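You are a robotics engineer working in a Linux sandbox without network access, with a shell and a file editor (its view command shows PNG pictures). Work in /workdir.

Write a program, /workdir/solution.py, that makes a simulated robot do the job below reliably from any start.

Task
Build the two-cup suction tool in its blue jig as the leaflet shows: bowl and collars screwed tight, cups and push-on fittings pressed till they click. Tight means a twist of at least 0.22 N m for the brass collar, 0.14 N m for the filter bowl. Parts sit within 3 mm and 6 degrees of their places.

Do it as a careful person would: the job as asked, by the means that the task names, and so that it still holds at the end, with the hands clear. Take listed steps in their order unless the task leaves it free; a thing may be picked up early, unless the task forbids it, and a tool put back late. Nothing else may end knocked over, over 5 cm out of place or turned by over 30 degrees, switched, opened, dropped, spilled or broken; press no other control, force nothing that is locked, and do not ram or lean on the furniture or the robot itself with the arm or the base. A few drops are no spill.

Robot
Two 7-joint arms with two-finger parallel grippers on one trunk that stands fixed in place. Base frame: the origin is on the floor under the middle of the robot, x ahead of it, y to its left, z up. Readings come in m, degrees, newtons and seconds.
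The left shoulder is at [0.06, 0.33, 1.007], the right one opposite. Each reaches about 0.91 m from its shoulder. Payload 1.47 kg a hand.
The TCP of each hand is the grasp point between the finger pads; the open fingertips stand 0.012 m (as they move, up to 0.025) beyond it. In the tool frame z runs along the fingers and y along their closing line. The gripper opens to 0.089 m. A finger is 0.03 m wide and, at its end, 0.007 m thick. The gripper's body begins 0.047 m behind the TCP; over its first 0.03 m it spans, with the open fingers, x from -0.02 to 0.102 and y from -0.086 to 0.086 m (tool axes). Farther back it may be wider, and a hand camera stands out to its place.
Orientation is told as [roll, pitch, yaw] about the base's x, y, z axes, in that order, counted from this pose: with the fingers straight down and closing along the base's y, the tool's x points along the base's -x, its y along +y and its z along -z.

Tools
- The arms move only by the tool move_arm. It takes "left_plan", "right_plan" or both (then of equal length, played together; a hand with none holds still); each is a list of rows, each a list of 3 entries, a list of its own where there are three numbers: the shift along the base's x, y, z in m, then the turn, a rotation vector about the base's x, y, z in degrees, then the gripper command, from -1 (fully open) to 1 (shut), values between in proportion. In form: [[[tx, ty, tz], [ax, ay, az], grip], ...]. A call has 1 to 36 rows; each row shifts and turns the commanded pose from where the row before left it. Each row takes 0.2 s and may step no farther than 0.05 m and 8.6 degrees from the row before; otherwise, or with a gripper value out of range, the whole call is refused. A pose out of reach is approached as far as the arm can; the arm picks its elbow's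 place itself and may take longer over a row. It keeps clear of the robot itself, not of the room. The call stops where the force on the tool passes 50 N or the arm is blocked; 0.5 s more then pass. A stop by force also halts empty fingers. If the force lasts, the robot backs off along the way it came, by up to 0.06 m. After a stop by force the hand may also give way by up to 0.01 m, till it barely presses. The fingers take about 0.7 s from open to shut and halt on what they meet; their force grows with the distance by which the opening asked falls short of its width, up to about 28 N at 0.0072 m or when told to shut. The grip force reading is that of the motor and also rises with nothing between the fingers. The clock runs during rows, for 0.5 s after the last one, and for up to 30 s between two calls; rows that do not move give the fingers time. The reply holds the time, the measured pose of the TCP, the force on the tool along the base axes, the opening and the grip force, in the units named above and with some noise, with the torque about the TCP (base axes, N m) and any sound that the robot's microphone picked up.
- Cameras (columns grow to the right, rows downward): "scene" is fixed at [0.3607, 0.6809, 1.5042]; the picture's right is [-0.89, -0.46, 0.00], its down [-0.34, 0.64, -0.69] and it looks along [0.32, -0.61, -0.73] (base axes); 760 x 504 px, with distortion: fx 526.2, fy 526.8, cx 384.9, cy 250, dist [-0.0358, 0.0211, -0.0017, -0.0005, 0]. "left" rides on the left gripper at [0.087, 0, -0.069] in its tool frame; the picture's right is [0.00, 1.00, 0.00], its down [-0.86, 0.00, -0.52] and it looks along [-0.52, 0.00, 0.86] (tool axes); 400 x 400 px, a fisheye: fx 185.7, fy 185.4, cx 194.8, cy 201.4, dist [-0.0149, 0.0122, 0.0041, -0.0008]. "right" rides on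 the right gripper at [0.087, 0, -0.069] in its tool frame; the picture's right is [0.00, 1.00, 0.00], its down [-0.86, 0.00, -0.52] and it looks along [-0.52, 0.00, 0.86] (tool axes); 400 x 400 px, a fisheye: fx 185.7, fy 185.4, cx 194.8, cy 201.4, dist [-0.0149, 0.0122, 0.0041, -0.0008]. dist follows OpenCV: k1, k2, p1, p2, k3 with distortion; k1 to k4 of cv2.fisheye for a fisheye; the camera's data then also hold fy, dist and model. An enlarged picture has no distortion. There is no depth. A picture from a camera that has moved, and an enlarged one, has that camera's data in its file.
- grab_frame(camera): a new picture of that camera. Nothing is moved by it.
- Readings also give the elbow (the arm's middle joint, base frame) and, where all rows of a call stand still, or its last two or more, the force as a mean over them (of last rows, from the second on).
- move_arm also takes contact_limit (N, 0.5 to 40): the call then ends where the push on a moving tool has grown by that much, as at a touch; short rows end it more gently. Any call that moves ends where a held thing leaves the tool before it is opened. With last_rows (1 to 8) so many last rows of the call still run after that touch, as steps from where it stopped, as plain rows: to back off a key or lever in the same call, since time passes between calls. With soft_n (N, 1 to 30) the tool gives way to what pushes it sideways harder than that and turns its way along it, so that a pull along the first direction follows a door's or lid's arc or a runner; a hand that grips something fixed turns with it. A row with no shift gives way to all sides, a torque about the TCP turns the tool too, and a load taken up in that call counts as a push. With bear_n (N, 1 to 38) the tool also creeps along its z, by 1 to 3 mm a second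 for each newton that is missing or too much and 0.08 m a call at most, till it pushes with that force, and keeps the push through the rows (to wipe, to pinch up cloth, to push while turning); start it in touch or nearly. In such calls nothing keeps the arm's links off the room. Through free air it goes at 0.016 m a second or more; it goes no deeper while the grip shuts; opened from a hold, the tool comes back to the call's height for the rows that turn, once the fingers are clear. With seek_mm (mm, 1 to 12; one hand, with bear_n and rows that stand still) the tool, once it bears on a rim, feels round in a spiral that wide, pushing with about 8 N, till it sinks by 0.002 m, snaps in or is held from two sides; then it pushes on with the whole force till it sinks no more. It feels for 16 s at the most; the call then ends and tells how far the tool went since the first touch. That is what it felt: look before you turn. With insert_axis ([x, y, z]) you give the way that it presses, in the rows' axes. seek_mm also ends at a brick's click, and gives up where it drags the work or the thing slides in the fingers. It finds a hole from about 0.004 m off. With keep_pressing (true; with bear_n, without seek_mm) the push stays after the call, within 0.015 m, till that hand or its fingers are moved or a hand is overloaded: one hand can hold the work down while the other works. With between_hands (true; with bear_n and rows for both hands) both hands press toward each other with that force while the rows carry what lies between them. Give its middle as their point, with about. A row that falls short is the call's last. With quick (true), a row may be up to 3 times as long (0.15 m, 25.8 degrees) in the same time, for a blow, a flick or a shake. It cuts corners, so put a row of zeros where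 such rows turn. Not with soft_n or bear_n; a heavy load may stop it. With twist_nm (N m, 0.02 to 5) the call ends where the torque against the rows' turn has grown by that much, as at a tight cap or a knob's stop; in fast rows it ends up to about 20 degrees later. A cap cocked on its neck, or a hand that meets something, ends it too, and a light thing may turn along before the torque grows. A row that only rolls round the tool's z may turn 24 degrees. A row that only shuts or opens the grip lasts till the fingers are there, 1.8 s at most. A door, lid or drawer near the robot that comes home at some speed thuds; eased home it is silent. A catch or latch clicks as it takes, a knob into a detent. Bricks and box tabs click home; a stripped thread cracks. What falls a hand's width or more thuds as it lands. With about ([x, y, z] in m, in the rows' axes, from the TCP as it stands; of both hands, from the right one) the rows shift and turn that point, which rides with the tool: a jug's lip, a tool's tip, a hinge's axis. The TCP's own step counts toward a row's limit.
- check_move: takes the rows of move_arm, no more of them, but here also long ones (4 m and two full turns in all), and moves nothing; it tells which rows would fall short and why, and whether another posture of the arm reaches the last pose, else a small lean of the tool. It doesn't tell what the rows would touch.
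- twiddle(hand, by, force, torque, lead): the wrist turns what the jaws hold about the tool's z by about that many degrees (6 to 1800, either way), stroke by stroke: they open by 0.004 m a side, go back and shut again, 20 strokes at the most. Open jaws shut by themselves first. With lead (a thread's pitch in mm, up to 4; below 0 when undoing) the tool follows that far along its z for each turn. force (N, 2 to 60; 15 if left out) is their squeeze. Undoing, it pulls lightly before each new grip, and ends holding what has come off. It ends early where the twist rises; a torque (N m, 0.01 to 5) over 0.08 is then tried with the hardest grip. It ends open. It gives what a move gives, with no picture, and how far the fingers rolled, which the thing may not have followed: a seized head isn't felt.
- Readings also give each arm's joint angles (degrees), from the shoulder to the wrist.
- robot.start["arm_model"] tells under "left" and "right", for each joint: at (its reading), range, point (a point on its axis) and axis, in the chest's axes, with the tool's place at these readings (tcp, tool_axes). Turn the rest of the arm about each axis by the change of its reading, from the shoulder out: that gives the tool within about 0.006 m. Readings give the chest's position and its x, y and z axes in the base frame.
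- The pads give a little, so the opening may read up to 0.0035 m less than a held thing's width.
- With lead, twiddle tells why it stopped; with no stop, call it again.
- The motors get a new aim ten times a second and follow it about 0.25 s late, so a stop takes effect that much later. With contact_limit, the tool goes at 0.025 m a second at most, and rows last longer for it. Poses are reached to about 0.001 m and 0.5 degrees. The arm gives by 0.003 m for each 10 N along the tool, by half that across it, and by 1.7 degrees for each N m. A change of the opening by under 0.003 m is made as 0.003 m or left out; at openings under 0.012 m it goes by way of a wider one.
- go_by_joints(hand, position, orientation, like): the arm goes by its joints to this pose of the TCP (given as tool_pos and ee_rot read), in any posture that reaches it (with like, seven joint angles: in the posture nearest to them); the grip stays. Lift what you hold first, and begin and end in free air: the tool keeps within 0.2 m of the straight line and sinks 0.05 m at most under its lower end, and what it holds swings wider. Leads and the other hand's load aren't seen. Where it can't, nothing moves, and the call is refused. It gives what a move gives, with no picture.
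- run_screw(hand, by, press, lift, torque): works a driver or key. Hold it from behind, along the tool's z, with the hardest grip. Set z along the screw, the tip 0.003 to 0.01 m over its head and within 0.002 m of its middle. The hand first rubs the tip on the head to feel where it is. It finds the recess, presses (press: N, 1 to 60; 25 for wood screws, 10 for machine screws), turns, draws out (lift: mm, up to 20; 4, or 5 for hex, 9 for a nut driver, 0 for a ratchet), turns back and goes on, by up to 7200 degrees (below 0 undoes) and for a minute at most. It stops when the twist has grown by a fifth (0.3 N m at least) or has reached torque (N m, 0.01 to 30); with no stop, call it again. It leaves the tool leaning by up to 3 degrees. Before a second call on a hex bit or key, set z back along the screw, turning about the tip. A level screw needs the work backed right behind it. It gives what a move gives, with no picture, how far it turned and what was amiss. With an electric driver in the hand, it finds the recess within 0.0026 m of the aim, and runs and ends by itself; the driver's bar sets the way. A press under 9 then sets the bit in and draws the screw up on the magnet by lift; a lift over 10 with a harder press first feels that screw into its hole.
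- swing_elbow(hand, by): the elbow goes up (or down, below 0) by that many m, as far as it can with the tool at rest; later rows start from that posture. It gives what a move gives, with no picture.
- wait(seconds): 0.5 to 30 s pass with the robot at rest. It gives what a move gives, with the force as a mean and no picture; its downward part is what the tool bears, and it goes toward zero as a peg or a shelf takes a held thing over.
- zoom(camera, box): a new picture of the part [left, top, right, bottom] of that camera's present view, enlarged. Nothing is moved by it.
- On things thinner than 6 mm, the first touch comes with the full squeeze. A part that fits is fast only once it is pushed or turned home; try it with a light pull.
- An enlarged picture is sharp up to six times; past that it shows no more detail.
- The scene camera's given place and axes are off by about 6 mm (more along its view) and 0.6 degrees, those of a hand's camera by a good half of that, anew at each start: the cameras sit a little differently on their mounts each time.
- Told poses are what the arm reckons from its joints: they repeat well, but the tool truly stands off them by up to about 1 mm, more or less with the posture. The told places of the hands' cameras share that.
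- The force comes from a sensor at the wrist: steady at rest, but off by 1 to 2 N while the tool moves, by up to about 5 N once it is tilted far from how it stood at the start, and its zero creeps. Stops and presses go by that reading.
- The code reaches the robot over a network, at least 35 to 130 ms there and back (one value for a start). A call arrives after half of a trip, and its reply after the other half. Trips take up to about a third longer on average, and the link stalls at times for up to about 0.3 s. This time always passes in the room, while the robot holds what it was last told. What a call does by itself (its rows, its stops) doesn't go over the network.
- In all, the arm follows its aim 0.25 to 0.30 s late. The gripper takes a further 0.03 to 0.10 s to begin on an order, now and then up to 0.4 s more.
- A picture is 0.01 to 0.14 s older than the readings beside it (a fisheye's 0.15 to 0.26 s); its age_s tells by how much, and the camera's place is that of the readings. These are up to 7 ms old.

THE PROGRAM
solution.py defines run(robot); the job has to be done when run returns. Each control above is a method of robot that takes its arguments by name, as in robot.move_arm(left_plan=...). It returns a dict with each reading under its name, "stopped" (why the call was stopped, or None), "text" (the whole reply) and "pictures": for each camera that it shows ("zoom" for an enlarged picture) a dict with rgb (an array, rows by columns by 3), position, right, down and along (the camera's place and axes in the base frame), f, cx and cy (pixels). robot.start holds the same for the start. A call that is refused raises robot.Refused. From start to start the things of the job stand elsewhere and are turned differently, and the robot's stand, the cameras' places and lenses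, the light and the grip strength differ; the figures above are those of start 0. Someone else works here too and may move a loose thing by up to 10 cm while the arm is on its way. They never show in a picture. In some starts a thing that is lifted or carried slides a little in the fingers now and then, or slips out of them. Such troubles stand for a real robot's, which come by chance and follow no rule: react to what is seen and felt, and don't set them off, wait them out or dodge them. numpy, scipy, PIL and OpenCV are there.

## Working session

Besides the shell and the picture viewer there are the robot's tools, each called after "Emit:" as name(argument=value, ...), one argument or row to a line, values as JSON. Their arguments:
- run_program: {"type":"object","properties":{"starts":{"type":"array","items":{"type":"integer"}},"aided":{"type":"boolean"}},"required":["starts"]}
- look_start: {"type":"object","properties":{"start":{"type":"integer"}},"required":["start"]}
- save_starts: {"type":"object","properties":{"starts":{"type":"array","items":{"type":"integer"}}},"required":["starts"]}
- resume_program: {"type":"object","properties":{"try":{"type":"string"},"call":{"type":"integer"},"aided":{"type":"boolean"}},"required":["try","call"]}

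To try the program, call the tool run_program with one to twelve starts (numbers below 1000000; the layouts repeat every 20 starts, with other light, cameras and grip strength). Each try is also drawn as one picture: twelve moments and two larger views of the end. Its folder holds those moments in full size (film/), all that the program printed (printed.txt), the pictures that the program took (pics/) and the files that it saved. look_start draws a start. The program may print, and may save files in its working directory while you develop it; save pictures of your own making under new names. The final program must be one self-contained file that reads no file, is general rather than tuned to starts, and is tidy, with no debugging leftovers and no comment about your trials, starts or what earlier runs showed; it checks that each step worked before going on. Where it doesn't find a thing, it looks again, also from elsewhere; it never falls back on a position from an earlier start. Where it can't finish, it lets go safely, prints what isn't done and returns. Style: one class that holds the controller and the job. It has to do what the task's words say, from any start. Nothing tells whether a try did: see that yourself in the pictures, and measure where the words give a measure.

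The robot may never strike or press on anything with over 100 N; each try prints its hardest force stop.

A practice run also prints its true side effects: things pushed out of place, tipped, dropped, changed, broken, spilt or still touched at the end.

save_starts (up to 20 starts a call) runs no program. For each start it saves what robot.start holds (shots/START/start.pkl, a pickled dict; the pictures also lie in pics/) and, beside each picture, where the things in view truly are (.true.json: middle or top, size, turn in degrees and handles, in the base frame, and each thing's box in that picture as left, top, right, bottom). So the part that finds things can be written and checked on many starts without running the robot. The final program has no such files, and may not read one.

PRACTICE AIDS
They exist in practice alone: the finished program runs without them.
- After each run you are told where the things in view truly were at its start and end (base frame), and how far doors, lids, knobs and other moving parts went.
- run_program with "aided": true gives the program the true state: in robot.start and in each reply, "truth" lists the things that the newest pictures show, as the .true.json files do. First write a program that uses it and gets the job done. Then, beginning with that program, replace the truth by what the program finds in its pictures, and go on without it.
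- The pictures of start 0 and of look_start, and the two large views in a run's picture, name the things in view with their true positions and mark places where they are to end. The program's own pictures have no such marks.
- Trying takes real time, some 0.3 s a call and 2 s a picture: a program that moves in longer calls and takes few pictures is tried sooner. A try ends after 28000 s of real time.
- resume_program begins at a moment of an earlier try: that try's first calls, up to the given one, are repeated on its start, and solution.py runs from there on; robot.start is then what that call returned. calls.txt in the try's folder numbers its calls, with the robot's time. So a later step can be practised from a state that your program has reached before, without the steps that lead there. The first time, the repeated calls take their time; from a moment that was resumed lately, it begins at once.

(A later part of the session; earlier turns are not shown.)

```bash
cd /workdir/dev/src && cat p5_parts.py p6_plan.py
```

```text
    # ---- finding parts

    def bare(self, view):
        """The pixels in which nothing but the table and loose parts can show."""
        places = np.stack(np.meshgrid(*map(np.arange, view.image.shape[1::-1])), -1)
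        points = on_level(view, places, self.table.z)
        fixed = solids_of(self.jig, margin=0.002) + solids_of(self.leaflet, margin=0.008)
        fixed += [solid for body in self.mounted() for solid in solids_of(body, margin=0.002)]
        load = self.arms[view.hand].load
        fixed += [] if load is None else placed(solids_of(load), *view.tool, 0.003)
        return self.on_table(points, 0.004) & ~cover(view, fixed + view.fingers)

    def on_table(self, points, margin):
        aside = np.abs(points[..., 1] - self.jig.position[1])
        return (points[..., 0] > self.table.front + margin) & (aside < BENCH - margin)

    def tints(self, view, bare):
        """Brightness and two hues of each pixel against the table round it."""
        small = cv2.resize(view.image, None, fx=0.25, fy=0.25, interpolation=cv2.INTER_AREA)
        seen = cv2.resize(bare.astype(np.uint8), small.shape[1::-1], interpolation=cv2.INTER_NEAREST) > 0
        usual = np.median(small[seen], 0)
        small = np.clip(np.where(seen[..., None], 150 * small / usual, 150), 1, 255).round().astype(np.uint8)
        reach = int(min(14 * view.scale, 60)) + 1
        small = cv2.medianBlur(np.pad(small, ((reach,), (reach,), (0,)), constant_values=150), 2 * reach + 1)
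        ground = cv2.blur(small[reach:-reach, reach:-reach] / 150, (5, 5)) * usual
        ratio = np.log((view.image / cv2.resize(ground, bare.shape[::-1]) + 0.1) / 1.1)
        return ratio @ HUES

    def evidence(self, view, bare):
        """For each paint a map, from -1 up, of how much likelier it is than the table or anything else."""
        tints = self.tints(view, bare)
        logs = {paint: -4 * np.log1p((((tints - mean) / spread) ** 2).sum(2) / 5) - np.log(spread).sum()
                for paint, (mean, spread) in PAINTS.items()}
        other = np.logaddexp(logs.pop("table"), 0.5)
        return {paint: (np.clip((log - other) / 3, -1, 2) * bare).astype(np.float32) for paint, log in logs.items()}

    def match(self, view, evidence, body, slack=14):
        """Slides a part's painted outline over the evidence: its best score, and the part there."""
        far = np.linalg.norm(middle(body) - view.position)
        centre = pixels(view, middle(body))
        scale = np.linalg.norm(pixels(view, middle(body) + MM * np.eye(3)) - centre, axis=1).max()
        half, slack = int(34 * scale), int(slack * scale)
        shrink = max(scale / 0.8, 1)
        solids = sorted(solids_of(body, "look"), key=lambda s: -np.linalg.norm(s.centre - view.position))
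        size = int(2 * half / shrink) + 1
        solids = [s for s in solids if s.paint != "inner"]
        labels, paints = np.zeros((size, size), np.uint8), sorted({s.paint for s in solids})
        for solid in solids:
            if solid.paint != "hole" or np.linalg.norm(solid.centre - view.position) < far:
                corners = (silhouette(view, solid) - centre + half) / shrink
                cv2.fillConvexPoly(labels, np.round(16 * corners).astype(np.int32), paints.index(solid.paint) + 1, shift=4)
        steps = np.arange(size + 2 * int(slack / shrink)) * shrink - half - int(slack / shrink) * shrink
        window = (np.stack(np.meshgrid(steps, steps), -1) + centre).astype(np.float32)
        scores = sum(cv2.matchTemplate(cv2.remap(evidence[paint], window, None, cv2.INTER_LINEAR),
                                       (labels == index + 1).astype(np.float32), cv2.TM_CCORR)
                     for index, paint in enumerate(paints) if paint != "hole")
        _, score, _, place = cv2.minMaxLoc(scores)
        point = on_level(view, centre + steps[list(place)] + half, middle(body)[2])
        found = Record(kind=body.kind, position=body.position + point - middle(body), axes=body.axes)
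        return score * (shrink / scale) ** 2, score / max((labels > 0).sum(), 1), found

    def refine(self, view, body, slack):
        """A resting part laid onto its edges in a picture, the share of them that fits, and their length."""
        turning = not KINDS[body.kind].round or abs(body.axes[2, 2]) < 0.5
        pivot, others = middle(body), solids_of(self.jig)
        edge = self.edges(view, solids_of(body, "look"), others)
        if len(edge.points) < 20:
            return body, 0.0, 0.0

        def where(edge, change):
            return pixels(view, moved(edge.points, change, pivot))

        shifts = np.pad(grid(slack, 1.5, 2), ((0, 0), (0, 4)))
        steps = pixels(view, pivot + shifts[:, :3] * MM) - pixels(view, pivot)
        turns = np.outer((-12, -6, 0, 6, 12) if turning else (0,), np.eye(6)[5])
        scores = np.array([self.contrast(edge, where(edge, spin) + steps[:, None]).mean(1) for spin in turns])
        best = np.unravel_index(scores.argmax(), scores.shape)
        body = shifted(body, turns[best[0]] + shifts[best[1]], pivot)
        pivot, edge = middle(body), self.edges(view, solids_of(body, "look"), others)
        change, share = self.fit([edge], where, [3, 3, 0, 0, 0, 6 * turning], reaches=(3, 2, 1.5, 1.5))
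        return shifted(body, change, pivot), share, edge.length

    def explain(self, view, evidence, kind, point):
        """The resting part of a kind that best explains the colours and edges round a point, or None."""
        guesses = []
        for group in postures(kind):
            matches = [self.match(view, evidence, resting(kind, axes, point)) for axes in group]
            scores = np.array([match[0] for match in matches])
            peaks = (scores >= np.roll(scores, 1)) & (scores >= np.roll(scores, -1)) | (scores > 0.97 * scores.max())
            for index, slack in product([i for i in np.argsort(-scores) if peaks[i] and scores[i] > 50][:4], (1.5, 6)):
                body, share, length = self.refine(view, matches[index][2], slack)
                score, fill, _ = self.match(view, evidence, body, 0)
                body.merit, body.quality = score + 5 * length * (share - 0.7), share * np.clip(2 * fill + 0.3, 0, 1)
                body.debug = [score, fill, share]
                guesses.append(body)
        return max(guesses, key=lambda body: body.merit, default=None)

    def find_parts(self, view, bare, evidence):
        """The loose parts that a picture shows, each with a weight: how well it shows them."""
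        guesses, parts = [], []
        for kind in COUNTS:
            known = KINDS[kind]
            blurred = cv2.GaussianBlur(evidence[known.mark], (0, 0), 2 * view.scale)
            _, _, stats, centres = cv2.connectedComponentsWithStats((blurred > 0.15).astype(np.uint8))
            for centre in centres[1:][stats[1:, cv2.CC_STAT_AREA] > 50 * view.scale ** 2]:
                point = on_level(view, centre, self.table.z + known.girth.min() / 2) - known.girth.min() / 2 * UP
                guesses.append(self.explain(view, evidence, kind, point))
        taken = np.zeros_like(bare)
        for body in sorted(filter(None, guesses), key=lambda body: -body.merit):
            mask = cover(view, solids_of(body))
            if (mask & taken).sum() < 0.25 * mask.sum():
                taken |= cv2.dilate(mask.astype(np.uint8), np.ones((5, 5))) > 0
                body.quality *= self.in_sight(view, bare, body) ** 2
                sight = view.position - middle(body)
                body.weight = body.quality ** 2 * unit(sight)[2] * min(view.f * MM / np.linalg.norm(sight), 2)
                if body.quality > 0.3 and body.merit > 80:
                    parts.append(body)
        return parts

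    @staticmethod
    def in_sight(view, bare, body):
        """The share of a part's outline that lies on the bare table in a picture."""
        block = solids_of(body)[0]
        return min((cover(view, [block]) & bare).sum() / cv2.contourArea(silhouette(view, block)), 1)

    def take_in(self, view):
        """Brings the list of loose parts up to date with a picture."""
        bare = self.bare(view)
        if bare.mean() < 0.08:
            return
        far = on_level(view, np.argwhere(bare).mean(0)[::-1], self.table.z) - view.position
        view.scale = view.f * MM / (far @ view.axes[:, 2])
        evidence = self.evidence(view, bare)
        found, kept = self.find_parts(view, bare, evidence), []
        for old in self.loose:
            same = [new for new in found if np.linalg.norm(middle(new) - middle(old)) < 0.017]
            if same:
                found = [new for new in found if new is not same[0]]
                if same[0].weight > 0.8 * old.weight:
                    vars(old).update(vars(same[0]))
            elif self.in_sight(view, bare, old) > 0.6 and self.match(view, evidence, old, 3)[1] < 0.05:
                continue
            kept.append(old)
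        self.loose = kept + found

    # ---- planning: which hand takes a part, how, and where to

    def yaws(self, hand, point, first=0.0, spacing=15.0):
        """The yaws of a series that a wrist can take at a point."""
        least = heading(point - self.arms[hand].shoulder) + 15
        return np.arange(least + (first - least) % spacing, least + 330, spacing)

    def strain(self, hand, poses):
        """How hard it is for an arm to come down to poses."""
        low, high = self.solve(hand, np.vstack([poses, raised(poses, HOVER + 0.02)]))[1].reshape(2, -1)
        return np.maximum(low, high)

    def crowding(self, pose, width, without=(), heights=(0, 0.012, 0.025, 0.04, 0.055, HOVER)):
        """How tight it is for a hand to come down to a pose: infinite where it would touch something."""
        points = hand_points(round(width / MM))
        poses = pose + np.outer(heights, np.eye(5)[2])
        pads, rest = (self.clearance(poses, points[which], without).min() for which in (points[:, 2] > -0.02, points[:, 2] <= -0.02))
        if pads < 0.0002 or rest < 0.003:
            return np.inf
        return max(1 - pads / 0.006, 0) ** 2 + 3 * max(1 - rest / 0.012, 0) ** 2

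    @staticmethod
    def cheapest(options, extra, most=60):
        """The option that costs least with an extra that is slow to reckon, or None."""
        best = None
        for option in sorted((o for o in options if np.isfinite(o.cost)), key=lambda o: o.cost)[:most]:
            if best and option.cost >= best.cost:
                break
            option.cost += extra(option)
            if option.cost < (best.cost if best else np.inf):
                best = option
        return best

    def approach(self, grasp, part):
        """Chooses how far the fingers open for a grasp, and tells how tight that is."""
        for spare, cost in ((0.016, 0), (0.009, 1.5)):
            grasp.opening = grasp.width + spare
            cost += self.crowding(grasp.pose, grasp.opening, [part])
            if np.isfinite(cost):
                break
        return cost

    def grasps(self, hand, part, tipping):
        """The best grasp of a part for each tilt and, unless it stands on a round end, each side."""
        known, found = KINDS[part.kind], []
        standing = known.round and abs(part.axes[2, 2]) > 0.5
        level = [axis for axis in range(3 if known.round and not tipping else 2) if abs(part.axes[2, axis]) < 0.5]
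        for axis, tilt in product(level[:1] if standing else level, TIPPING_TILTS if tipping else TILTS):
            yaws = self.yaws(hand, part.position, heading(part.axes[:, axis]) + 90, 15 if standing else 180)
            options = [pinch(part, yaw, tilt, tipping) for yaw in yaws]
            if tipping and not upright(part) and abs(part.axes[2, 2]) < 0.5:
                options = [o for o in options if o.normal[2] > 0.9 or (known.either_way and o.normal[2] < -0.9)]
            for option in options:
                option.hand, option.part = hand, part
                option.cost = (max(-tilt, 0) / 45) ** 2 + (0 if tipping else (tilt / 35) ** 2) + 2 * (axis == 2)
            found.append(options)
        every = [option for options in found for option in options]
        if every:
            for option, strain in zip(every, self.strain(hand, np.array([option.pose for option in every]))):
                option.cost += strain
        return list(filter(None, (self.cheapest(options, lambda o: self.approach(o, part)) for options in found)))

    def site_poses(self, hand, site, grasp, spacing=15.0):
        """The poses at which a held part is let down on its site."""
        point, first = self.on_bar(site, site.rest).position, 0.0
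        if not KINDS[site.kind].round:
            first, spacing = heading(self.jig.axes[:, 0]) + 90 * (abs(grasp.held.axes[1, 0]) > 0.5), 180
        return setting(grasp.held, grasp.normal, point, self.yaws(hand, point, first, spacing))

    def letting_go(self, option, site, width):
        """Chooses how far above its site a part is let go, and tells what that costs."""
        slides = site.tips is None and site.twist is None and site.entry - site.rest > 0.03
        costs = {}
        for drop in (0, 0.002, 0.008, 0.015, 0.022, 0.03) if slides else (0,):
            heights = np.arange(drop, max(site.entry - site.rest + 0.03, HOVER), 0.012)
            costs[drop] = 60 * drop + max(self.crowding(option.pose, width + spare, [site], heights) for spare in (0, 0.012))
            if costs[drop] < 60 * drop + 1:
                break
        option.drop = min(costs, key=costs.get)
        return costs[option.drop]

    def direct_move(self, part, site):
        """The best way to take an upright part straight to its site, or None."""
        def place(grasp):
            poses = self.site_poses(grasp.hand, site, grasp)
            options = [Record(pose=pose, cost=strain + abs(pose[3] - grasp.pose[3]) / 400)
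                       for pose, strain in zip(poses, self.strain(grasp.hand, poses))]
            grasp.goal = self.cheapest(options, lambda option: self.letting_go(option, site, grasp.width))
            return grasp.goal.cost if grasp.goal else np.inf

        return self.cheapest([g for hand in HANDS for g in self.grasps(hand, part, False)], place)

    def spots(self, part):
        """Free points on the table before and beside the jig, with what each costs."""
        x, y = np.meshgrid(np.arange(self.table.front + 0.055, self.jig.position[0] + 0.06, 0.015),
                           self.jig.position[1] + np.arange(-0.42, 0.42, 0.015))
        points = np.stack([x.ravel(), y.ravel(), np.full(x.size, self.table.z)], 1)
        room = self.gap(points[:, None] + 0.004 * UP, self.obstacles([part]), 0.075)
        costs = 4 * (1 - room / 0.075) ** 2 + 8 * points[:, 1] ** 2 + 4 * np.maximum(points[:, 0] - 0.6, 0)
        costs[room < KINDS[part.kind].girth.max() / 2 + 0.016] = np.inf
        chosen = []
        while np.isfinite(costs).any() and len(chosen) < 16:
            chosen.append((points[costs.argmin()], costs.min()))
            costs[np.linalg.norm(points - chosen[-1][0], axis=1) < 0.045] = np.inf
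        return chosen

    def outlook(self, part, instead, site):
        """What it would cost to get on with a part that rested elsewhere."""
        loose, self.loose = self.loose, [part] + [other for other in self.loose if other is not instead]
        if upright(part):
            costs = [move.cost for move in filter(None, [self.direct_move(part, site)])]
        else:
            later = 5 if abs(part.axes[2, 2]) < 0.5 else 15
            costs = [later + grasp.cost for hand in HANDS for grasp in self.grasps(hand, part, True)]
        self.loose = loose
        return min(costs, default=40)

    def staging_move(self, grasps, site):
        """The best way to put a part down on the table, so that it can be got on with, or None."""
        options, outlooks = [], {}
        spots = self.spots(grasps[0].part) if grasps else []
        for grasp in sorted(grasps, key=lambda grasp: grasp.cost)[:5]:
            trials = [(index, yaw) for index, (point, _) in enumerate(spots) for yaw in self.yaws(grasp.hand, point, spacing=20)]
            if not trials:
                continue
            indices, yaws = map(np.array, zip(*trials))
            poses = setting(grasp.held, grasp.normal, np.array([spots[i][0] for i in indices]), yaws)
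            for index, pose, strain in zip(indices, poses, self.strain(grasp.hand, poses)):
                result = in_room(grasp.held, pose[:3], attitude(pose))
                facing = 0 if KINDS[result.kind].either_way else 1 + result.axes[0, 2]
                cost = grasp.cost + spots[index][1] + strain + facing + abs(pose[3] - grasp.pose[3]) / 400
                options.append(Record(grasp=grasp, pose=pose, result=result, index=index, cost=cost))

        def extra(option):
            grasp, result = option.grasp, option.result
            cost = self.crowding(option.pose, grasp.width + 0.014, [grasp.part])
            plain = KINDS[result.kind].round and abs(result.axes[2, 2]) > 0.5
            key = (option.index, *np.round(result.axes[2]), 0 if plain else round(option.pose[3]))
            if np.isfinite(cost) and key not in outlooks:
                outlooks[key] = self.outlook(result, grasp.part, site) if len(outlooks) < 8 else np.inf
            return cost + outlooks.get(key, np.inf)

        best = self.cheapest(options, extra, 400)
        if best:
            best.grasp.goal, best.grasp.cost = best, best.cost
        return best and best.grasp

    def next_move(self, part, site):
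        """The next transfer that brings a part nearer to its site, or None."""
        if upright(part):
            best = self.direct_move(part, site)
        else:
            best = self.staging_move([g for hand in HANDS for g in self.grasps(hand, part, True)], site)
        if best and best.cost < (6 if upright(part) else 11):
            return best
        other = self.staging_move([g for hand in HANDS for g in self.grasps(hand, part, False)], site)
        return other if other and (not best or other.cost < best.cost - 1) else best

    def stroke(self, site):
        """The hand and the row of poses with which a threaded part is turned farthest, or None."""
        part, options = self.on_bar(site, site.rest), []
        for hand, tilt in product(HANDS, TILTS):
            grasp = pinch(part, 0, tilt)
            poses = self.site_poses(hand, site, grasp, 10)[::-1]
            strain = self.strain(hand, poses)
            options.append(Record(hand=hand, grasp=grasp, poses=poses, strain=strain,
                                  cost=20 / max((strain < 3).sum(), 1e-9) + abs(tilt) / 30))

        def shortening(option):
            heights = (site.seat - site.rest, 0, 0.02)
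            free = [strain < 3 and self.crowding(pose, option.grasp.width + 0.01, [site], heights) < 2
                    for pose, strain in zip(option.poses, option.strain)]
            ends = np.flatnonzero(np.diff([False, *free, False])).reshape(-1, 2)
            first, last = max(ends, key=lambda end: end[1] - end[0], default=(0, 0))
            option.poses = option.poses[first:last]
            return 20 / (last - first) - 20 / len(np.flatnonzero(option.strain < 3)) if last - first > 3 else np.inf

        return self.cheapest(options, shortening)

    def push(self, site):
        """The hand and the pose with which the fingertips bear on a part's top, or None."""
        part, options = self.on_bar(site, site.rest), []
        block = solids_of(part)[0]
        for hand in HANDS:
            poses = np.array([(0, 0, 0, yaw, tilt) for yaw in self.yaws(hand, part.position) for tilt in TILTS], float)
            edge = np.outer(-np.sign(poses[:, 4]), (PAD, 0, 0)) + (0, 0, fingertip(site.tips))
            poses[:, :3] = block.centre + block.half[2] * UP - (attitude(poses) @ edge[..., None])[..., 0]
            options += [Record(hand=hand, pose=pose, cost=strain + (pose[4] / 20) ** 2 + 0.5 * self.arms[hand].parked
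                               + abs(pose[3] - self.pose(hand)[3]) / 400) for pose, strain in zip(poses, self.strain(hand, poses))]
        return self.cheapest(options, lambda option: self.crowding(option.pose, site.tips, [site]), 150)
```

```bash
cd /workdir/dev/src && cat p7_act.py p8_job.py x_log.py x_res.py x_run.py
```

```text
    # ---- handling: picking up, putting down, fitting, pressing and screwing

    def lower(self, hand, level, pace=0.0015):
        """Lets the tool down to a height or till it touches; tells whether it met nothing."""
        return self.shift(hand, min(level - self.pose(hand)[2], 0) * UP, pace, contact_limit=5)

    def rise(self, hand, height=HOVER):
        if not self.line(hand, raised(self.pose(hand), height), 0.02):
            raise RuntimeError(f"the {hand} hand was stopped as it rose: {self.now['stopped']}")

    def bear(self, hand, force):
        """Shifts the tool as its give asks for, so that it presses straight down with a force."""
        axes = self.tool(hand)[1]
        self.shift(hand, axes @ ((self.felt(hand)[0] - force * UP) @ axes / STIFFNESS))

    def holding(self, hand):
        arm = self.arms[hand]
        return self.width(hand) > arm.opening + 0.0015 and self.now[hand + "_finger_force"] > 4

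    def clasp(self, hand, kind, width):
        """Shuts the fingers on a part, and checks that they hold something of its width."""
        squeeze = KINDS[kind].squeeze
        self.grip(hand, width - squeeze)
        if not width - min(squeeze, 0.005) < self.width(hand) < width + 0.003:
            self.grip(hand, width + 0.012)
            raise RuntimeError(f"the fingers did not close on the {kind}")

    def pick(self, move):
        """Looks at a part from above its grasp and lifts it; tells whether it still lay as planned."""
        hand, part, planned = move.hand, move.part, copy(move.part)
        self.travel(hand, raised(move.pose, HOVER))
        self.grip(hand, move.opening)
        part.weight = 0.0
        self.take_in(self.zoom(hand, self.square(middle(part), 0.06)))
        if not any(part is other for other in self.loose) or part.kind != planned.kind:
            return False
        alike = np.abs(part.axes[2]) @ np.abs(planned.axes[2]) > 0.9 and upright(part) == upright(planned)
        twist = 0.0
        if not (KINDS[part.kind].round and abs(part.axes[2, 2]) > 0.5):
            axis = np.abs(planned.axes.T @ attitude(move.pose)[:, 1]).argmax()
            twist = wrap(2 * (heading(part.axes[:, axis]) - heading(planned.axes[:, axis]))) / 2
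        grasp = pinch(part, move.pose[3] + twist, move.pose[4], move.tipping)
        alike &= KINDS[part.kind].either_way or grasp.normal[2] * move.normal[2] >= -0.1 and abs(grasp.normal[2] - move.normal[2]) < 0.5
        if not alike or abs(twist) > 15 or not np.isfinite(self.crowding(grasp.pose, move.opening, [part])):
            return False
        self.line(hand, raised(grasp.pose, 0.05))
        self.line(hand, grasp.pose, 0.005, contact_limit=6)
        if self.pose(hand)[2] > grasp.pose[2] + 0.003:
            self.rise(hand)
            raise RuntimeError(f"the fingers met something on their way down to the {part.kind}")
        self.clasp(hand, part.kind, grasp.width)
        self.arms[hand].load, self.arms[hand].move, move.normal = in_hand(part, *self.tool(hand)), move, grasp.normal
        self.loose = [other for other in self.loose if other is not part]
        self.rise(hand)
        return True

    def round_load(self, hand):
        """Points round the held part, with room for it to have slid."""
        return np.vstack([skin(s, 0.02) for s in solids_of(in_room(self.arms[hand].load, *self.tool(hand)), margin=0.005)])

    def check_load(self, hand, view):
        """Measures in a picture how the part sits in the fingers."""
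        arm = self.arms[hand]
        if not self.holding(hand):
            raise RuntimeError(f"the {arm.load.kind} has left the fingers")
        body, axes = in_room(arm.load, *view.tool), view.tool[1]
        pivot = middle(body)

        def where(edge, change):
            return pixels(view, moved(edge.points, change, pivot, axes))

        edge = self.edges(view, solids_of(body, "look"))
        start = self.search(edge, where, np.array([(x, y, 0, 0, 0, 0) for x, y in product(range(-4, 5), (-1, 0, 1))]))
        change, share = self.fit([edge], where, [3, 1.5, 0.3, 0, 1, 0], start, (3, 2, 2, 1.5))
        body = shifted(body, change, pivot, axes)
        self.note("load", body.kind, change, share)
        arm.load = Record(kind=body.kind, position=(body.position - view.tool[0]) @ axes, axes=axes.T @ body.axes)

    def check_bar(self, hand, view):
        """Measures in a picture where the bar is as this hand sees it."""
        load, parts = self.arms[hand].load, self.mounted()
        solids = solids_of(self.jig, "look") + [s for part in parts for s in solids_of(part, "look")]
        others = placed(STAND, self.jig.position, self.jig.axes)
        others += [] if load is None else solids_of(in_room(load, *view.tool), margin=0.001)

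        def where(edge, change):
            return pixels(view, moved(edge.points, change, self.jig.position))

        edge = self.edges(view, solids, others)
        start = self.search(edge, where, np.pad(grid(4, 0.8, 2), ((0, 0), (0, 4))))
        change, share = self.fit([edge], where, [3, 3, 0.2, 0, 0, 0], start, (3, 2, 2, 1.5))
        self.note("bar", len(edge.points), change, share)
        if share > 0.4:
            self.jig = shifted(self.jig, change * (1, 1, 0, 0, 0, 0), self.jig.position)

    def put_down(self, move):
        """Sets the held part on the table."""
        hand, arm, normal, yaw = move.hand, self.arms[move.hand], move.normal, move.goal.pose[3]
        point = np.append(middle(move.goal.result)[:2], self.table.z)
        self.travel(hand, raised(setting(arm.load, normal, point, [yaw])[0], HOVER))
        self.check_load(hand, self.zoom(hand, self.round_load(hand)))
        pose = setting(arm.load, normal, point, [yaw])[0]
        self.line(hand, raised(pose, 0.04))
        if self.line(hand, raised(pose, 0.004), 0.005, contact_limit=5):
            self.lower(hand, pose[2] - 0.004, 0.001)
        if self.pose(hand)[2] > pose[2] + 0.006:
            self.rise(hand)
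            raise RuntimeError(f"something is in the way where the {arm.load.kind} is to be put down")
        part = in_room(arm.load, *self.tool(hand))
        part.weight = 0.0
        self.let_go(hand, 0.014)
        self.loose.append(part)
        self.rise(hand)

    def let_go(self, hand, spare):
        self.grip(hand, self.width(hand) + spare)
        self.arms[hand].load = None

    def sight(self, hand, site, above):
        """Looks at a site's pin and the held part together, from a pose backed off from the pin."""
        load, axes = self.arms[hand].load, attitude(above)
        pin = drum(7, (-6, 0))
        pin.centre += self.on_bar(site, site.entry if site.kind != "bowl" else 0.009).position
        marks = skin(pin, 0.007)
        for back, up in ((0.03, 0.01), (0.045, 0.01), (0.06, 0.01), (0.08, 0.01), (0.06, 0.04), (0.03, 0.06), (0, 0.06)):
            pose = raised(above, up) - np.append(back * axes[:, 2], (0, 0))
            blocked = hidden(marks, pose[:3] + axes @ CAMERA_AT, solids_of(in_room(load, pose[:3], axes), margin=0.002))
            if (not blocked.any() or back > 0.07 or up > 0.01) and self.clearance(pose[None], self.outline(hand))[0] > 0.008:
                if self.travel(hand, pose, must=False):
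                    break
        else:
            raise RuntimeError(f"the {hand} arm cannot bring the {site.kind} over its place")
        view = self.zoom(hand, np.vstack([self.round_load(hand), self.square(pin.centre, 0.018)]))
        self.check_load(hand, view)
        self.check_bar(hand, view)

    def aim(self, hand, point):
        """Brings the middle of the held part over a point, at its present height."""
        for _ in range(3):
            miss = (point - middle(in_room(self.arms[hand].load, *self.tool(hand)))) * (1, 1, 0)
            if np.linalg.norm(miss) < 0.0002:
                break
            self.shift(hand, miss)

    def sink(self, hand, level, entry):
        """Lowers a held part over a pin, giving way sideways where it rubs; tells how much is left."""
        stalls = 0
        while stalls < 3:
            before = self.pose(hand)[2]
            stages = ((entry - 0.004, 0.0012), (level + 0.003, 0.005), (level - 0.002, 0.0012))
            free = all(self.lower(hand, stop, pace) for stop, pace in stages if stop < before)
            if not self.holding(hand):
                raise RuntimeError("the part has left the fingers")
            force = self.felt(hand, 0.5)[0]
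            self.note("sink", free, (self.pose(hand)[2] - level) / MM, force)
            if free or self.pose(hand)[2] < level + 0.001:
                break
            stalls = stalls + 1 if self.pose(hand)[2] > before - 0.001 else 0
            self.shift(hand, force / (4000, 4000, 3300) - 0.0005 * UP)
        return self.pose(hand)[2] - level

    def fit_on(self, move, site):
        """Lets the held part down on its pin and leaves it there."""
        hand, arm, yaw = move.hand, self.arms[move.hand], move.goal.pose[3]
        clear = site.entry - site.rest + 0.003

        def goal():
            return setting(arm.load, move.normal, self.on_bar(site, site.rest).position, [yaw])[0]

        self.sight(hand, site, raised(goal(), clear))
        self.travel(hand, raised(goal(), clear))
        self.tare(hand)
        self.clicked = False
        for offset in PECKS:
            self.aim(hand, self.on_bar(site, 0).position + offset)
            left = self.sink(hand, goal()[2] + move.goal.drop, goal()[2] + clear - 0.003)
            if left < max(0.0035, clear - move.goal.drop - 0.025):
                break
            self.shift(hand, (goal()[2] + clear - self.pose(hand)[2]) * UP, 0.005)
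        else:
            raise RuntimeError(f"the {site.kind} does not go over its pin")
        self.bear(hand, 0)
        self.let_go(hand, 0.012)
        site.foot = site.rest
        self.rise(hand, max(HOVER, clear + 0.01))
        self.inspect(hand, site)

    def come_down(self, hand, site, pose, opening):
        """Brings the open fingers over a mounted part, corrected by a look at it; tells the new pose."""
        self.travel(hand, raised(pose, HOVER))
        self.grip(hand, opening)
        before = self.on_bar(site, site.foot)
        self.check_bar(hand, self.zoom(hand, self.square(middle(before), 0.04)))
        pose = pose + np.append(self.on_bar(site, site.foot).position - before.position, (0, 0))
        self.line(hand, raised(pose, 0.03))
        self.tare(hand)
        return pose

    def press(self, site):
        """Presses a push fit with the fingertips till it clicks."""
        push = self.push(site)
        if push is None:
            raise RuntimeError(f"no hand can press the {site.kind}")
        hand, pose = push.hand, self.come_down(push.hand, site, push.pose, site.tips)
        if self.line(hand, raised(pose, 0.004), 0.005, contact_limit=5):
            self.lower(hand, pose[2] - 0.006)
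        self.note("touch", (self.pose(hand)[2] - pose[2]) / MM, self.felt(hand)[0])
        for _ in range(36):
            force = self.felt(hand)[0]
            if self.clicked or self.pose(hand)[2] < pose[2] - 0.012 or force[2] > 46:
                break
            self.bear(hand, min(force[2] + max(6 - np.hypot(*force[:2]), 1), 48))
            self.note("press", (self.pose(hand)[2] - pose[2]) / MM, self.felt(hand)[0])
        self.bear(hand, 0)
        self.rise(hand)
        if not self.clicked:
            raise RuntimeError(f"the {site.kind} did not click")
        site.foot = site.seat
        self.inspect(hand, site)

    def screw(self, site):
        """Turns a threaded part down, stroke by stroke, till it takes the twist.

        It turns fast under the robot's guard, and in small steps once that has felt a twist.
        """
        stroke = self.stroke(site)
        if stroke is None:
            raise RuntimeError(f"no hand can turn the {site.kind}")
        hand, width, first, last = stroke.hand, stroke.grasp.width, stroke.poses[0, 3], stroke.poses[-1, 3]
        self.come_down(hand, site, raised(stroke.poses[0], site.foot - site.rest), width + 0.012)
        axis, lead = self.on_bar(site, 0).position, (site.rest - site.seat) / site.run
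        idle, twists, wary = [], [], 0

        def twist():
            force, torque = self.felt(hand)
            return torque[2] + np.cross(self.tool(hand)[0] - axis, force)[2]

        def tight():
            return len(twists) > 2 and np.mean(twists[-3:]) > site.twist

        for _ in range(int((site.run + 540) / (first - last)) + 2):
            yaws = np.linspace(self.pose(hand)[3], first, int(abs(first - self.pose(hand)[3]) / 8) + 2)[1:]
            poses = setting(stroke.grasp.held, UP, axis + site.foot * UP, yaws)
            if not (self.move(hand, poses) if idle else self.line(hand, poses[-1], 0.005, contact_limit=6)):
                raise RuntimeError(f"the fingers met something beside the {site.kind}")
            idle = idle[-5:] + [twist()]
            self.clasp(hand, site.kind, width)
            seating = -0.0005 * UP
            while self.pose(hand)[3] > last + 2.5 and not tight():
                yaw, give = self.pose(hand)[3], self.felt(hand)[0] * (1, 1, 0) / 9000
                axis += give
                pace = 2 if wary else 4 if site.foot < site.seat + 150 * lead else 8
                count = 1 if wary else int(np.ceil(min(yaw - last, 140) / pace))
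                pace = min(pace, (yaw - last) / count)
                rows = [((give + seating) / count - pace * lead * UP, -pace * UP)] * count
                about = ((axis - self.tool(hand)[0]) * (1, 1, 0)).tolist()
                free = self.play(hand, rows, about=about, **({} if wary else {"twist_nm": 0.13}))
                self.arms[hand].yaw, seating = yaw - count * pace / 2, 0 * UP
                site.foot = max(site.foot - (yaw - self.pose(hand)[3]) * lead, site.seat)
                twists = twists + [twist() - np.mean(idle)] if wary else []
                wary = 6 if not free or np.mean(twists[-3:] or 0) > 0.06 else max(wary - 1, 0)
                self.note("turn", self.pose(hand)[3], (site.foot - site.seat) / lead, twist() - np.mean(idle), self.felt(hand)[0], free)
            self.grip(hand, width + 0.012)
            idle.append(twist())
            if tight():
                break
        self.rise(hand)
        if not tight():
            raise RuntimeError(f"the {site.kind} does not come tight")
        site.foot = site.seat
        self.inspect(hand, site)

    def inspect(self, hand, site):
        """Looks whether a part sits on its pin at the height where it should."""
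        part = self.on_bar(site, site.foot)
        view = self.zoom(hand, np.vstack([self.square(part.position, 0.035), self.square(part.position + 0.04 * UP, 0.03)]))

    # ---- the job

    def get_bearings(self):
        """Finds the jig, the leaflet and the table's edge, and how both hand cameras sit."""
        for hand in HANDS:
            self.park(hand)
        stances = (("left", 0.70, 0.06), ("right", 0.70, 0.0), ("left", 0.62, 0.28), ("right", 0.62, -0.2))
        for hand, x, y in stances:
            point = np.array([x, y, self.table.z])
            if self.look_down(hand, point, 0.46):
                overview = self.zoom(hand, self.square(point, 0.42))
                self.jig = self.jig or self.find_jig(overview)
                self.leaflet = self.jig and self.find_leaflet(overview)
                if self.leaflet:
                    break
        if self.jig is None:
            raise RuntimeError("the jig is not to be seen")
        self.table.front = self.find_front(overview)
        self.table.sides = self.jig.position[1] + np.array([-0.66, 0.66])
        for hand in sorted(HANDS, key=lambda hand: hand != overview.hand):
            if not (self.calibrate(hand, self.bar_views(hand)) or self.calibrate(hand, self.bar_views(hand))):
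                raise RuntimeError(f"the {hand} camera does not show the bar well enough")
            if hand == overview.hand:
                self.table.front = self.find_front(self.corrected(overview, self.arms[hand].eye))
                self.leaflet = self.find_leaflet(overview)
            self.survey(hand)

    def look_at(self, point, height=0.36, half=0.17, hands=None, bearings=(150, 180, 210)):
        """Takes in the table round a point from above, with the nearer hand if it can."""
        for hand in hands or sorted(HANDS, key=lambda hand: np.linalg.norm(point - self.arms[hand].shoulder)):
            if self.arms[hand].load is None and self.look_down(hand, point, height, bearings):
                self.take_in(self.zoom(hand, self.square(point, half)))
                return

    def survey(self, hand, offset=0.0, bearings=(150, 180, 210)):
        """Takes in a hand's half of the table."""
        side = 1 if hand == "left" else -1
        for x, y in ((0.09, 0.13), (0.09, 0.42), (-0.14, 0.42), (-0.14, 0.14)):
            point = self.jig.position + (x, side * (y + offset), -BAR_TOP)
            self.look_at(point, hands=[hand], bearings=bearings)

    def choose(self, sites):
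        """A loose part for one of a step's open sites, and that site."""
        wanted = [site for site in sites if site.foot is None]
        parts = sorted((part for part in self.loose if part.kind == wanted[0].kind), key=lambda part: -part.weight)
        parts = sorted(parts[:len(wanted)], key=lambda part: -(part.position @ self.jig.axes[:, 1]))
        if len(parts) == len(wanted):
            pairs = list(zip(parts, wanted))
        else:
            pairs = list(product(parts, wanted))
        return sorted(pairs, key=lambda pair: np.linalg.norm(pair[0].position - self.on_bar(pair[1], 0).position))

    def hunt(self, kind, near):
        """Looks for a part, first round where it last was and then all over the table."""
        looks = [lambda: self.look_at(near * (1, 1, 0) + self.table.z * UP)] if near is not None else []
        for offset, bearings in ((0, (150, 180, 210)), (-0.12, (60, 90, 270, 300)), (0.08, (30, 330))):
            looks += [lambda hand=hand, how=(offset, bearings): self.survey(hand, *how) for hand in HANDS]
        for look in looks:
            look()
            if any(part.kind == kind for part in self.loose):
                return
        raise RuntimeError(f"no loose {kind} is to be seen")

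    def advance(self, sites):
        """Does the next thing that a step of the leaflet needs."""
        for site in sites:
            if site.foot is not None and not site.done:
                if site.twist:
                    self.screw(site)
                elif site.tips is not None:
                    self.press(site)
                site.done = True
                return
        pairs = self.choose(sites)
        if not pairs:
            self.hunt(sites[0].kind, self.last_seen)
            return
        for part, site in pairs:
            move = self.next_move(part, site)
            if move:
                break
        else:
            raise RuntimeError(f"no hand can take the {site.kind}")
        self.last_seen = middle(part)
        self.note("move", move.hand, part.kind, move.pose, move.goal.pose, move.cost)
        if not self.pick(move):
            return
        if hasattr(move.goal, "result"):
            self.put_down(move)
        else:
            self.fit_on(move, site)

    def recover(self, sites):
        """Frees the hands after a trouble: they back off and put down what they still hold."""
        for hand, arm in self.arms.items():
            if arm.parked:
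                continue
            if arm.load is not None and not self.holding(hand):
                arm.load, self.last_seen = None, self.tool(hand)[0]
            if arm.load is None and self.holding(hand):
                self.let_go(hand, 0.012)
            for _ in range(3):
                if self.clearance(self.pose(hand)[None], self.outline(hand))[0] < 0.012:
                    self.rise(hand, 0.05)
            if arm.load is not None:
                arm.move.held, arm.move.cost = arm.load, 0.0
                if self.staging_move([arm.move], sites[0]) is None:
                    raise RuntimeError(f"there is no place to put the {arm.load.kind} down")
                self.put_down(arm.move)

    def carry_out(self, sites):
        """Works at a step of the leaflet till it is done, through troubles."""
        troubles = []
        for _ in range(30):
            try:
                if troubles and troubles[-1]:
                    self.recover(sites)
                    troubles.append(None)
                self.advance(sites)
            except (RuntimeError, self.robot.Refused) as trouble:
                self.note("TROUBLE", trouble)
                troubles.append(trouble)
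                if sum(map(bool, troubles)) > 5:
                    raise
            if all(site.done for site in sites):
                return
        raise RuntimeError(f"the {sites[0].kind} keeps getting away")

    def build(self):
        if self.jig is None:
            self.get_bearings()
        for sites in self.steps:
            if not all(site.done for site in sites):
                self.carry_out(sites)
        for hand in HANDS:
            self.park(hand)


import pickle, traceback, time as _time
np.set_printoptions(precision=3, suppress=True, linewidth=200)
NAMES={'guide bush':'bush','stem spring':'spring','stem sleeve':'sleeve','filter element':'filter','brass collar':'collar','bellows cup':'cup','filter bowl':'bowl','vacuum sensor':'sensor','vacuum ejector':'ejector','bronze silencer':'silencer'}
class Logged(Builder):
    def __init__(self, robot):
        self.log = []; self.truth = robot.start.get('truth'); self.notes = open('notes.txt', 'w'); self.states = {}
        outer = self
        class Proxy:
            start = robot.start; Refused = robot.Refused
            def __getattr__(s, name):
                def f(**k):
                    r = getattr(robot, name)(**k)
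                    if r.get('pictures'): outer.truth = r.get('truth')
                    outer.calls += 1
                    if r.get('stopped') and not any(w in r['stopped'] for w in ('torque grew', 'push', 'force on the tool changed')): outer.note('STOP', r['stopped'][:150])
                    h = [l for l in r['text'].splitlines() if 'heard' in l]
                    if h: outer.note('HEARD', h)
                    return r
                return f
        self.calls = 0
        super().__init__(Proxy())
    def note(self, *a):
        print(self.calls, round(self.now['time']), *[round(x, 3) if isinstance(x, float) else x for x in a], file=self.notes, flush=True)
    def state(self):
        return pickle.dumps({k: getattr(self, k, None) for k in ('arms', 'table', 'jig', 'leaflet', 'loose', 'steps', 'last_seen', 'clicked')})
    def view(self, hand, picture):
        pic = dict(picture); pic['rgb'] = cv2.imencode('.png', pic['rgb'])[1]
        tag = [f.name for f in traceback.extract_stack() if f.name not in ('view', 'zoom')][-1]
        lens = {h: self.arms[h].lens for h in HANDS}
        for h in HANDS: self.arms[h].lens = lens[h] and {k: v for k, v in lens[h].items() if k in ('f', 'cx', 'cy')}
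        self.log.append(dict(tag=tag, hand=hand, pic=pic, tool=self.tool(hand), width=self.width(hand), truth=self.truth,
                             q=self.now[hand + '_joint angles'], call=self.calls, state=self.state(), time=self.now['time']))
        return super().view(hand, picture)
    def take_in(self, view):
        super().take_in(view)
        T = [t for t in self.truth or [] if t['name'] in NAMES]
        for p in self.loose:
            if p.weight and T and getattr(p, 'told', None) is not p.position:
                p.told = p.position
                t = min(T, key=lambda t: np.linalg.norm(middle(p) - t['centre'])); e = (middle(p) - t['centre']) / MM
                if np.linalg.norm(e) > 3.5 or NAMES[t['name']] != p.kind: self.note('MISFIND', len(self.log) - 1, p.kind, t['name'], e, p.quality, p.weight)
    def check_load(self, hand, view):
        super().check_load(hand, view)
        p = in_room(self.arms[hand].load, *view.tool)
        T = [t for t in self.truth or [] if NAMES.get(t['name']) == p.kind]
        if T:
            t = min(T, key=lambda t: np.linalg.norm(middle(p) - t['centre'])); e = (t['centre'] - middle(p)) / MM @ view.tool[1]
            tilt = t['tilt'] - np.degrees(np.arccos(np.clip(p.axes[2, 2], -1, 1)))
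            self.note('SLID' if np.linalg.norm(e) > 2.5 or abs(tilt) > 3 else 'inhand', len(self.log) - 1, e.round(1), round(tilt))
    def advance(self, sites):
        self.states[self.calls] = self.state(); self.note('advance', sites[0].kind, len(self.loose))
        return super().advance(sites)
    def save(self):
        pickle.dump(self.log, open('log.pkl', 'wb')); pickle.dump(self.states, open('states.pkl', 'wb'))

def resumed(robot, run, call):
    s = int(run.split('start')[1])
    start = dict(robot.start)
    start.setdefault('arm_model', pickle.load(open(f'/workdir/shots/{s % 20}/start.pkl', 'rb'))['arm_model'])
    class R:
        Refused = robot.Refused
        def __getattr__(self, n): return getattr(robot, n)
    r = R(); r.start = start
    b = Logged(r); b.calls = call
    states = pickle.load(open(f'/workdir/runs/{run}/states.pkl', 'rb'))
    vars(b).update(pickle.loads(states[max(k for k in states if k <= call)]))
    return b

def finish(b):
    try: b.build()
    except Exception as e:
        b.note(traceback.format_exc()); print('FAILED', b.calls, repr(e)[:150])
    b.save()
def run(robot):
    finish(Logged(robot))
```

```bash
cd /workdir/dev/src && sed -n 78,182p p0b_kinds.py; cat ../vt.py; cat ../mk.sh; cat ../t11.py
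```

```text
TILTS = (0, 10, 20, 30, 40, -15, -30)
TIPPING_TILTS = (45, 55, 60, -45, -35, -30)
PECKS = [np.zeros(3)] + [far * turn([0, 0, angle])[0] for far, count in ((0.0018, 6), (0.0036, 9))
                         for angle in np.arange(count) * 360 / count]
STIFFNESS = np.array([6700, 6700, 3300])
HOVER = 0.07
PAD = 0.0155
BENCH = 0.64
BAR_TOP = 0.066
HUES = np.array([[1 / 3, 1 / 3, 1 / 3], [1, 0, -1], [-0.5, 1, -0.5]]).T

# Each paint's brightness, red against blue and green against both, as logarithms of its ratio
# to the table's colour: their middles, then their spreads.
PAINTS = {
    "table": ((-0.04, 0.00, 0.00), (0.13, 0.022, 0.013)),
    "black": ((-0.8, 0.00, -0.01), (0.3, 0.03, 0.017)),
    "dark": ((-0.72, -0.02, -0.02), (0.25, 0.035, 0.02)),
    "steel": ((0.15, -0.01, -0.01), (0.4, 0.03, 0.016)),
    "clear": ((0.00, -0.08, 0.02), (0.18, 0.033, 0.015)),
    "white": ((0.25, 0.055, 0.008), (0.28, 0.025, 0.012)),
    "cream": ((0.00, 0.29, 0.075), (0.35, 0.06, 0.02)),
    "brass": ((0.00, 0.68, 0.16), (0.45, 0.17, 0.04)),
    "orange": ((-0.46, 0.82, 0.06), (0.16, 0.15, 0.035)),
    "yellow": ((-0.18, 1.28, 0.45), (0.22, 0.3, 0.13)),
    "red": ((-0.57, 0.82, -0.36), (0.25, 0.17, 0.08)),
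    "green": ((-0.52, -0.18, 0.47), (0.3, 0.09, 0.15)),
    "blue": ((-0.25, -0.70, 0.00), (0.3, 0.17, 0.045)),
}


def middle(body):
    return body.position + body.axes[:, 2] * KINDS[body.kind].height / 2


def solids_of(body, which="hull", margin=0.0):
    return placed(getattr(KINDS[body.kind], which), body.position, body.axes, margin)


def resting(kind, axes, point):
    """A part that rests in a given attitude with its middle above a point."""
    position = point + lift_of(kind, axes[2]) * UP - axes[:, 2] * KINDS[kind].height / 2
    return Record(kind=kind, position=position, axes=axes, weight=0.0)


def postures(kind):
    """The attitudes in which a part can rest on the table, grouped by the face that is down."""
    known = KINDS[kind]
    ends = [np.eye(3)] if known.either_way else [np.eye(3), turn([180, 0, 0])]
    sides = [turn([90, 0, 0])] if known.round else [turn([90, 0, 0]), turn([0, 90, 0])]
    half, whole = ([turn([0, 0, yaw]) for yaw in range(0, span, 15)] for span in (180, 360))
    return ([[spin @ end for spin in (half[:1] if known.round else half)] for end in ends]
            + [[spin @ side for spin in (half if known.either_way else whole)] for side in sides])


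def lift_of(kind, normal):
    """The height of a resting part's middle, when a direction in its own axes points up."""
    known = KINDS[kind]
    return np.abs(normal) @ [*known.girth, known.height] / 2


def upright(body):
    return body.axes[2, 2] > 0.9 or (KINDS[body.kind].either_way and body.axes[2, 2] < -0.9)


def in_hand(body, position, axes):
    """A body in the axes of a tool whose fingers have centred it."""
    held = Record(kind=body.kind, position=(body.position - position) @ axes, axes=axes.T @ body.axes)
    held.position[1] -= middle(held)[1]
    return held


def in_room(held, position, axes):
    return Record(kind=held.kind, position=position + axes @ held.position, axes=axes @ held.axes)


def setting(held, normal, points, yaws):
    """The poses at which a held part rests on points, a direction in its own axes pointing up."""
    up = held.axes @ normal
    poses = np.zeros((len(yaws), 5))
    poses[:, 3], poses[:, 4] = yaws, np.degrees(np.arctan2(up[0], -up[2]))
    poses[:, :3] = points + lift_of(held.kind, normal) * UP - attitude(poses) @ middle(held)
    return poses


def pinch(body, yaw, tilt, tipping=False):
    """How the hand takes a resting part from a side: to carry it as it is, or to tip it over.

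    The pads reach as far over the part as keeps them off its support, before and after.
    """
    block = solids_of(body)[0]
    pose, side = np.array([0, 0, 0, yaw, tilt], float), np.sign(tilt) or 1
    ahead, across, _ = attitude(pose * (1, 1, 1, 1, 0)).T
    standing = block.round and abs(body.axes[2, 2]) > 0.5
    length, width = (2 * (block.half[0] if standing else np.abs(way @ block.axes) @ block.half) for way in (ahead, across))
    height = 2 * np.abs(block.axes[2]) @ block.half
    sine, cosine, tip = abs(np.sin(np.radians(tilt))), np.cos(np.radians(tilt)), fingertip(width)
    if tipping:
        forward, low = length / 2 - max(0.0025, length - 0.036) - PAD * cosine, max(0.0015, height - 0.034)
    else:
        forward = PAD * (cosine - 1 + abs(tilt) / 45)
        low = max(0.002, height - 0.02) if standing or not block.round else 0.002
    pose[:3] = block.centre + side * (forward - tip * sine) * ahead + (low - height / 2 + PAD * sine + tip * cosine) * UP
    return Record(pose=pose, width=width, tipping=tipping, held=in_hand(body, pose[:3], attitude(pose)),
                  normal=(-side * ahead if tipping else UP) @ body.axes)
import pickle,numpy as np,time,types,sys,json
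from logs import *
np.set_printoptions(precision=2,suppress=True,linewidth=170)
exec(''.join(open('/workdir/dev/src/'+n).read() for n in ('p0_head.py','p0b_kinds.py','p1_motion.py','p2_vision.py','p3_look.py','p4_find.py','p5_parts.py','p6_plan.py','p7_act.py','p8_job.py')))
def builder(s=0):
    return Builder(types.SimpleNamespace(start=pickle.load(open(f'/workdir/shots/{s%20}/start.pkl','rb'))))
def mkview(b,l):
    b.tool=lambda h:l['tool']; b.width=lambda h:l['width']
    v=b.view(l['hand'],l['pic']); v.rgb=l['pic']['rgb']; v.log=l; return v
def draw(v,places,k=2,col=(0,255,0),im=None,gam=0.7):
    if im is None: im=cv2.resize(np.clip((v.rgb/255.)**gam*260,0,255).astype(np.uint8),None,fx=k,fy=k,interpolation=cv2.INTER_CUBIC)
    for p in places.reshape(-1,2):
        x,y=((p+0.5)*k-0.5).round().astype(int)
        if 0<=x<im.shape[1] and 0<=y<im.shape[0]: im[y,x]=col
    return im
def rect(v,o,u,w,ur,wr,k,grid=10):
    U,V=np.meshgrid(np.arange(ur[0]*k,ur[1]*k)/k,np.arange(wr[0]*k,wr[1]*k)/k)
    P=o+U[...,None]*np.array(u)/1000+V[...,None]*np.array(w)/1000
    im=cv2.remap(v.rgb,pixels(v,P).astype(np.float32),None,cv2.INTER_CUBIC); im=np.clip((im/255.)**0.7*270,0,255).astype(np.uint8); ov=im.copy()
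    for a in range(int(np.ceil(ur[0]/grid))*grid,int(ur[1]),grid):
        x=int((a-ur[0])*k); cv2.line(ov,(x,0),(x,im.shape[0]),(0,255,0),1)
        for o_ in (im,ov): cv2.putText(o_,str(a),(x+1,10),0,0.35,(255,255,0),1)
    for a in range(int(np.ceil(wr[0]/grid))*grid,int(wr[1]),grid):
        y=int((a-wr[0])*k); cv2.line(ov,(0,y),(im.shape[1],y),(0,255,0),1)
        for o_ in (im,ov): cv2.putText(o_,str(a),(1,y-1),0,0.35,(255,255,0),1)
    return cv2.addWeighted(im,0.8,ov,0.2,0)
RUNS={0:'016',1:'016',2:'015',3:'016',4:'016',6:'016',8:'016',9:'016',12:'016',15:'016',17:'016'}
def survey(s): return load(f'{RUNS[s]}_start{s}')
def barpos(L):
    p=np.array([t for l in L for t in l['truth'] if t['name']=='tool bar'][0]['centre']); p[2]=0.806; return p
def dimedges(b,v,make,d0,pos,axes,others=()):
    """edge samples with their derivative by the dims"""
    base=placed(make(d0),pos,axes); out=[]
    var=[placed(make(d0+0.01*e),pos,axes) for e in np.eye(len(d0))]
    P=[];N=[];D=[]
    for i,s in enumerate(base):
        e=b.edges(v,[s],[*(base if s.paint!='inner' else []),*others])
        if not len(e.points): continue
        loc=(e.points-s.centre)@s.axes/np.maximum(s.half,1e-9)
        P.append(e.points);N.append(e.normals); D.append(np.stack([(w[i].centre+(loc*w[i].half)@w[i].axes.T-e.points)/0.01 for w in var],-1))
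    return Record(view=v,points=np.vstack(P),normals=np.vstack(N),D=np.vstack(D))

NAMES={'guide bush':'bush','stem spring':'spring','stem sleeve':'sleeve','filter element':'filter','brass collar':'collar','bellows cup':'cup','filter bowl':'bowl','vacuum sensor':'sensor','vacuum ejector':'ejector','bronze silencer':'silencer'}
def truebody(t):
    k=NAMES[t['name']]; c=np.array(t['centre'])
    if t['tilt']>45: ax=turn([0,0,t['yaw']+90])@turn([90,0,0])
    else: ax=turn([0,0,t['yaw']])
    return Record(kind=k,position=c-ax[:,2]*KINDS[k].height/2,axes=ax)
def ready(s):
    """builder with calibrated eyes, and the log"""
    L=survey(s); b=builder(s); c=pickle.load(open('/workdir/dev/cal.pkl','rb'))[s]
    for h in HANDS: b.arms[h].eye=c[h][0]; b.jig=b.arms[h].jig=c[h][1]
    return b,L
def at(run,i,L=None):
    """builder in the state of picture i of a run, and the view"""
    L=L or load(run); l=L[i]; b=builder(int(run.split('start')[1])); vars(b).update(pickle.loads(l['state'])); b.note=lambda *a:print(*a)
    v=mkview(b,l); return b,v
def truth_near(v,kind,p):
    T=[t for t in v.log['truth'] if NAMES.get(t['name'])==kind]
    return min(T,key=lambda t:np.linalg.norm(p-t['centre'])) if T else None
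def crop(im,c,h,size=None):
    c=np.array(c).round().astype(int); o=cv2.getRectSubPix(im,(2*int(h),2*int(h)),(float(c[0]),float(c[1])))
    return o if size is None else cv2.resize(o,(size,size),interpolation=cv2.INTER_AREA)
def world(s):
    w=pickle.load(open('/workdir/dev/world.pkl','rb'))[s]; b=builder(s); b.jig,b.leaflet,b.table.front=w['jig'],w['leaflet'],w['front']
    b.table.sides=b.jig.position[1]+np.array([-0.71,0.71]); b.loose=[truebody(t) for t in w['parts']]; b.note=lambda *a:None; return b
cd /workdir/dev; python3 build.py ../solution.py p0_head.py p0b_kinds.py p1_motion.py p2_vision.py p3_look.py p4_find.py p5_parts.py p6_plan.py p7_act.py p8_job.py x_log.py x_res.py ${1:-x_run.py} && python3 -c "import ast;ast.parse(open('/workdir/solution.py').read())" && wc -l ../solution.py
from vt import *
for s in map(int,sys.argv[1:]):
    b=world(s)
    print('== start',s,b.jig.position)
    for sites in b.steps:
        for site in sites:
            P=sorted([p for p in b.loose if p.kind==site.kind],key=lambda p:-p.position[1]); part=P[0]; out=f'{s} '+site.kind.ljust(8)+str(middle(part)[:2])
            for k in range(4):
                t=time.time(); m=b.next_move(part,site)
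                if m is None: out+=' NONE'; break
                out+=f' | {m.hand[0]} {m.pose[:2].round(2)} {m.pose[3]:.0f}/{m.pose[4]:.0f} > {m.goal.pose[:2].round(2)} {m.goal.pose[3]:.0f}/{m.goal.pose[4]:.0f} c{m.cost:.1f} {time.time()-t:.0f}s'
                b.loose=[p for p in b.loose if p is not part]
                if hasattr(m.goal,'result'): part=m.goal.result; b.loose.append(part)
                else: out+=f' d{m.goal.drop*1000:.0f}'; break
            site.foot=site.rest
            if site.twist: o=b.stroke(site); out+=' || NOSTROKE' if not o else f' || {o.hand[0]} {o.poses[0,3]:.0f}..{o.poses[-1,3]:.0f}/{o.poses[0,4]:.0f}'
            if site.tips is not None: o=b.push(site); out+=' || NOPUSH' if not o else f' || {o.hand[0]} {o.pose[3]:.0f}/{o.pose[4]:.0f} c{o.cost:.1f}'
            site.foot=site.seat; print(out)
```

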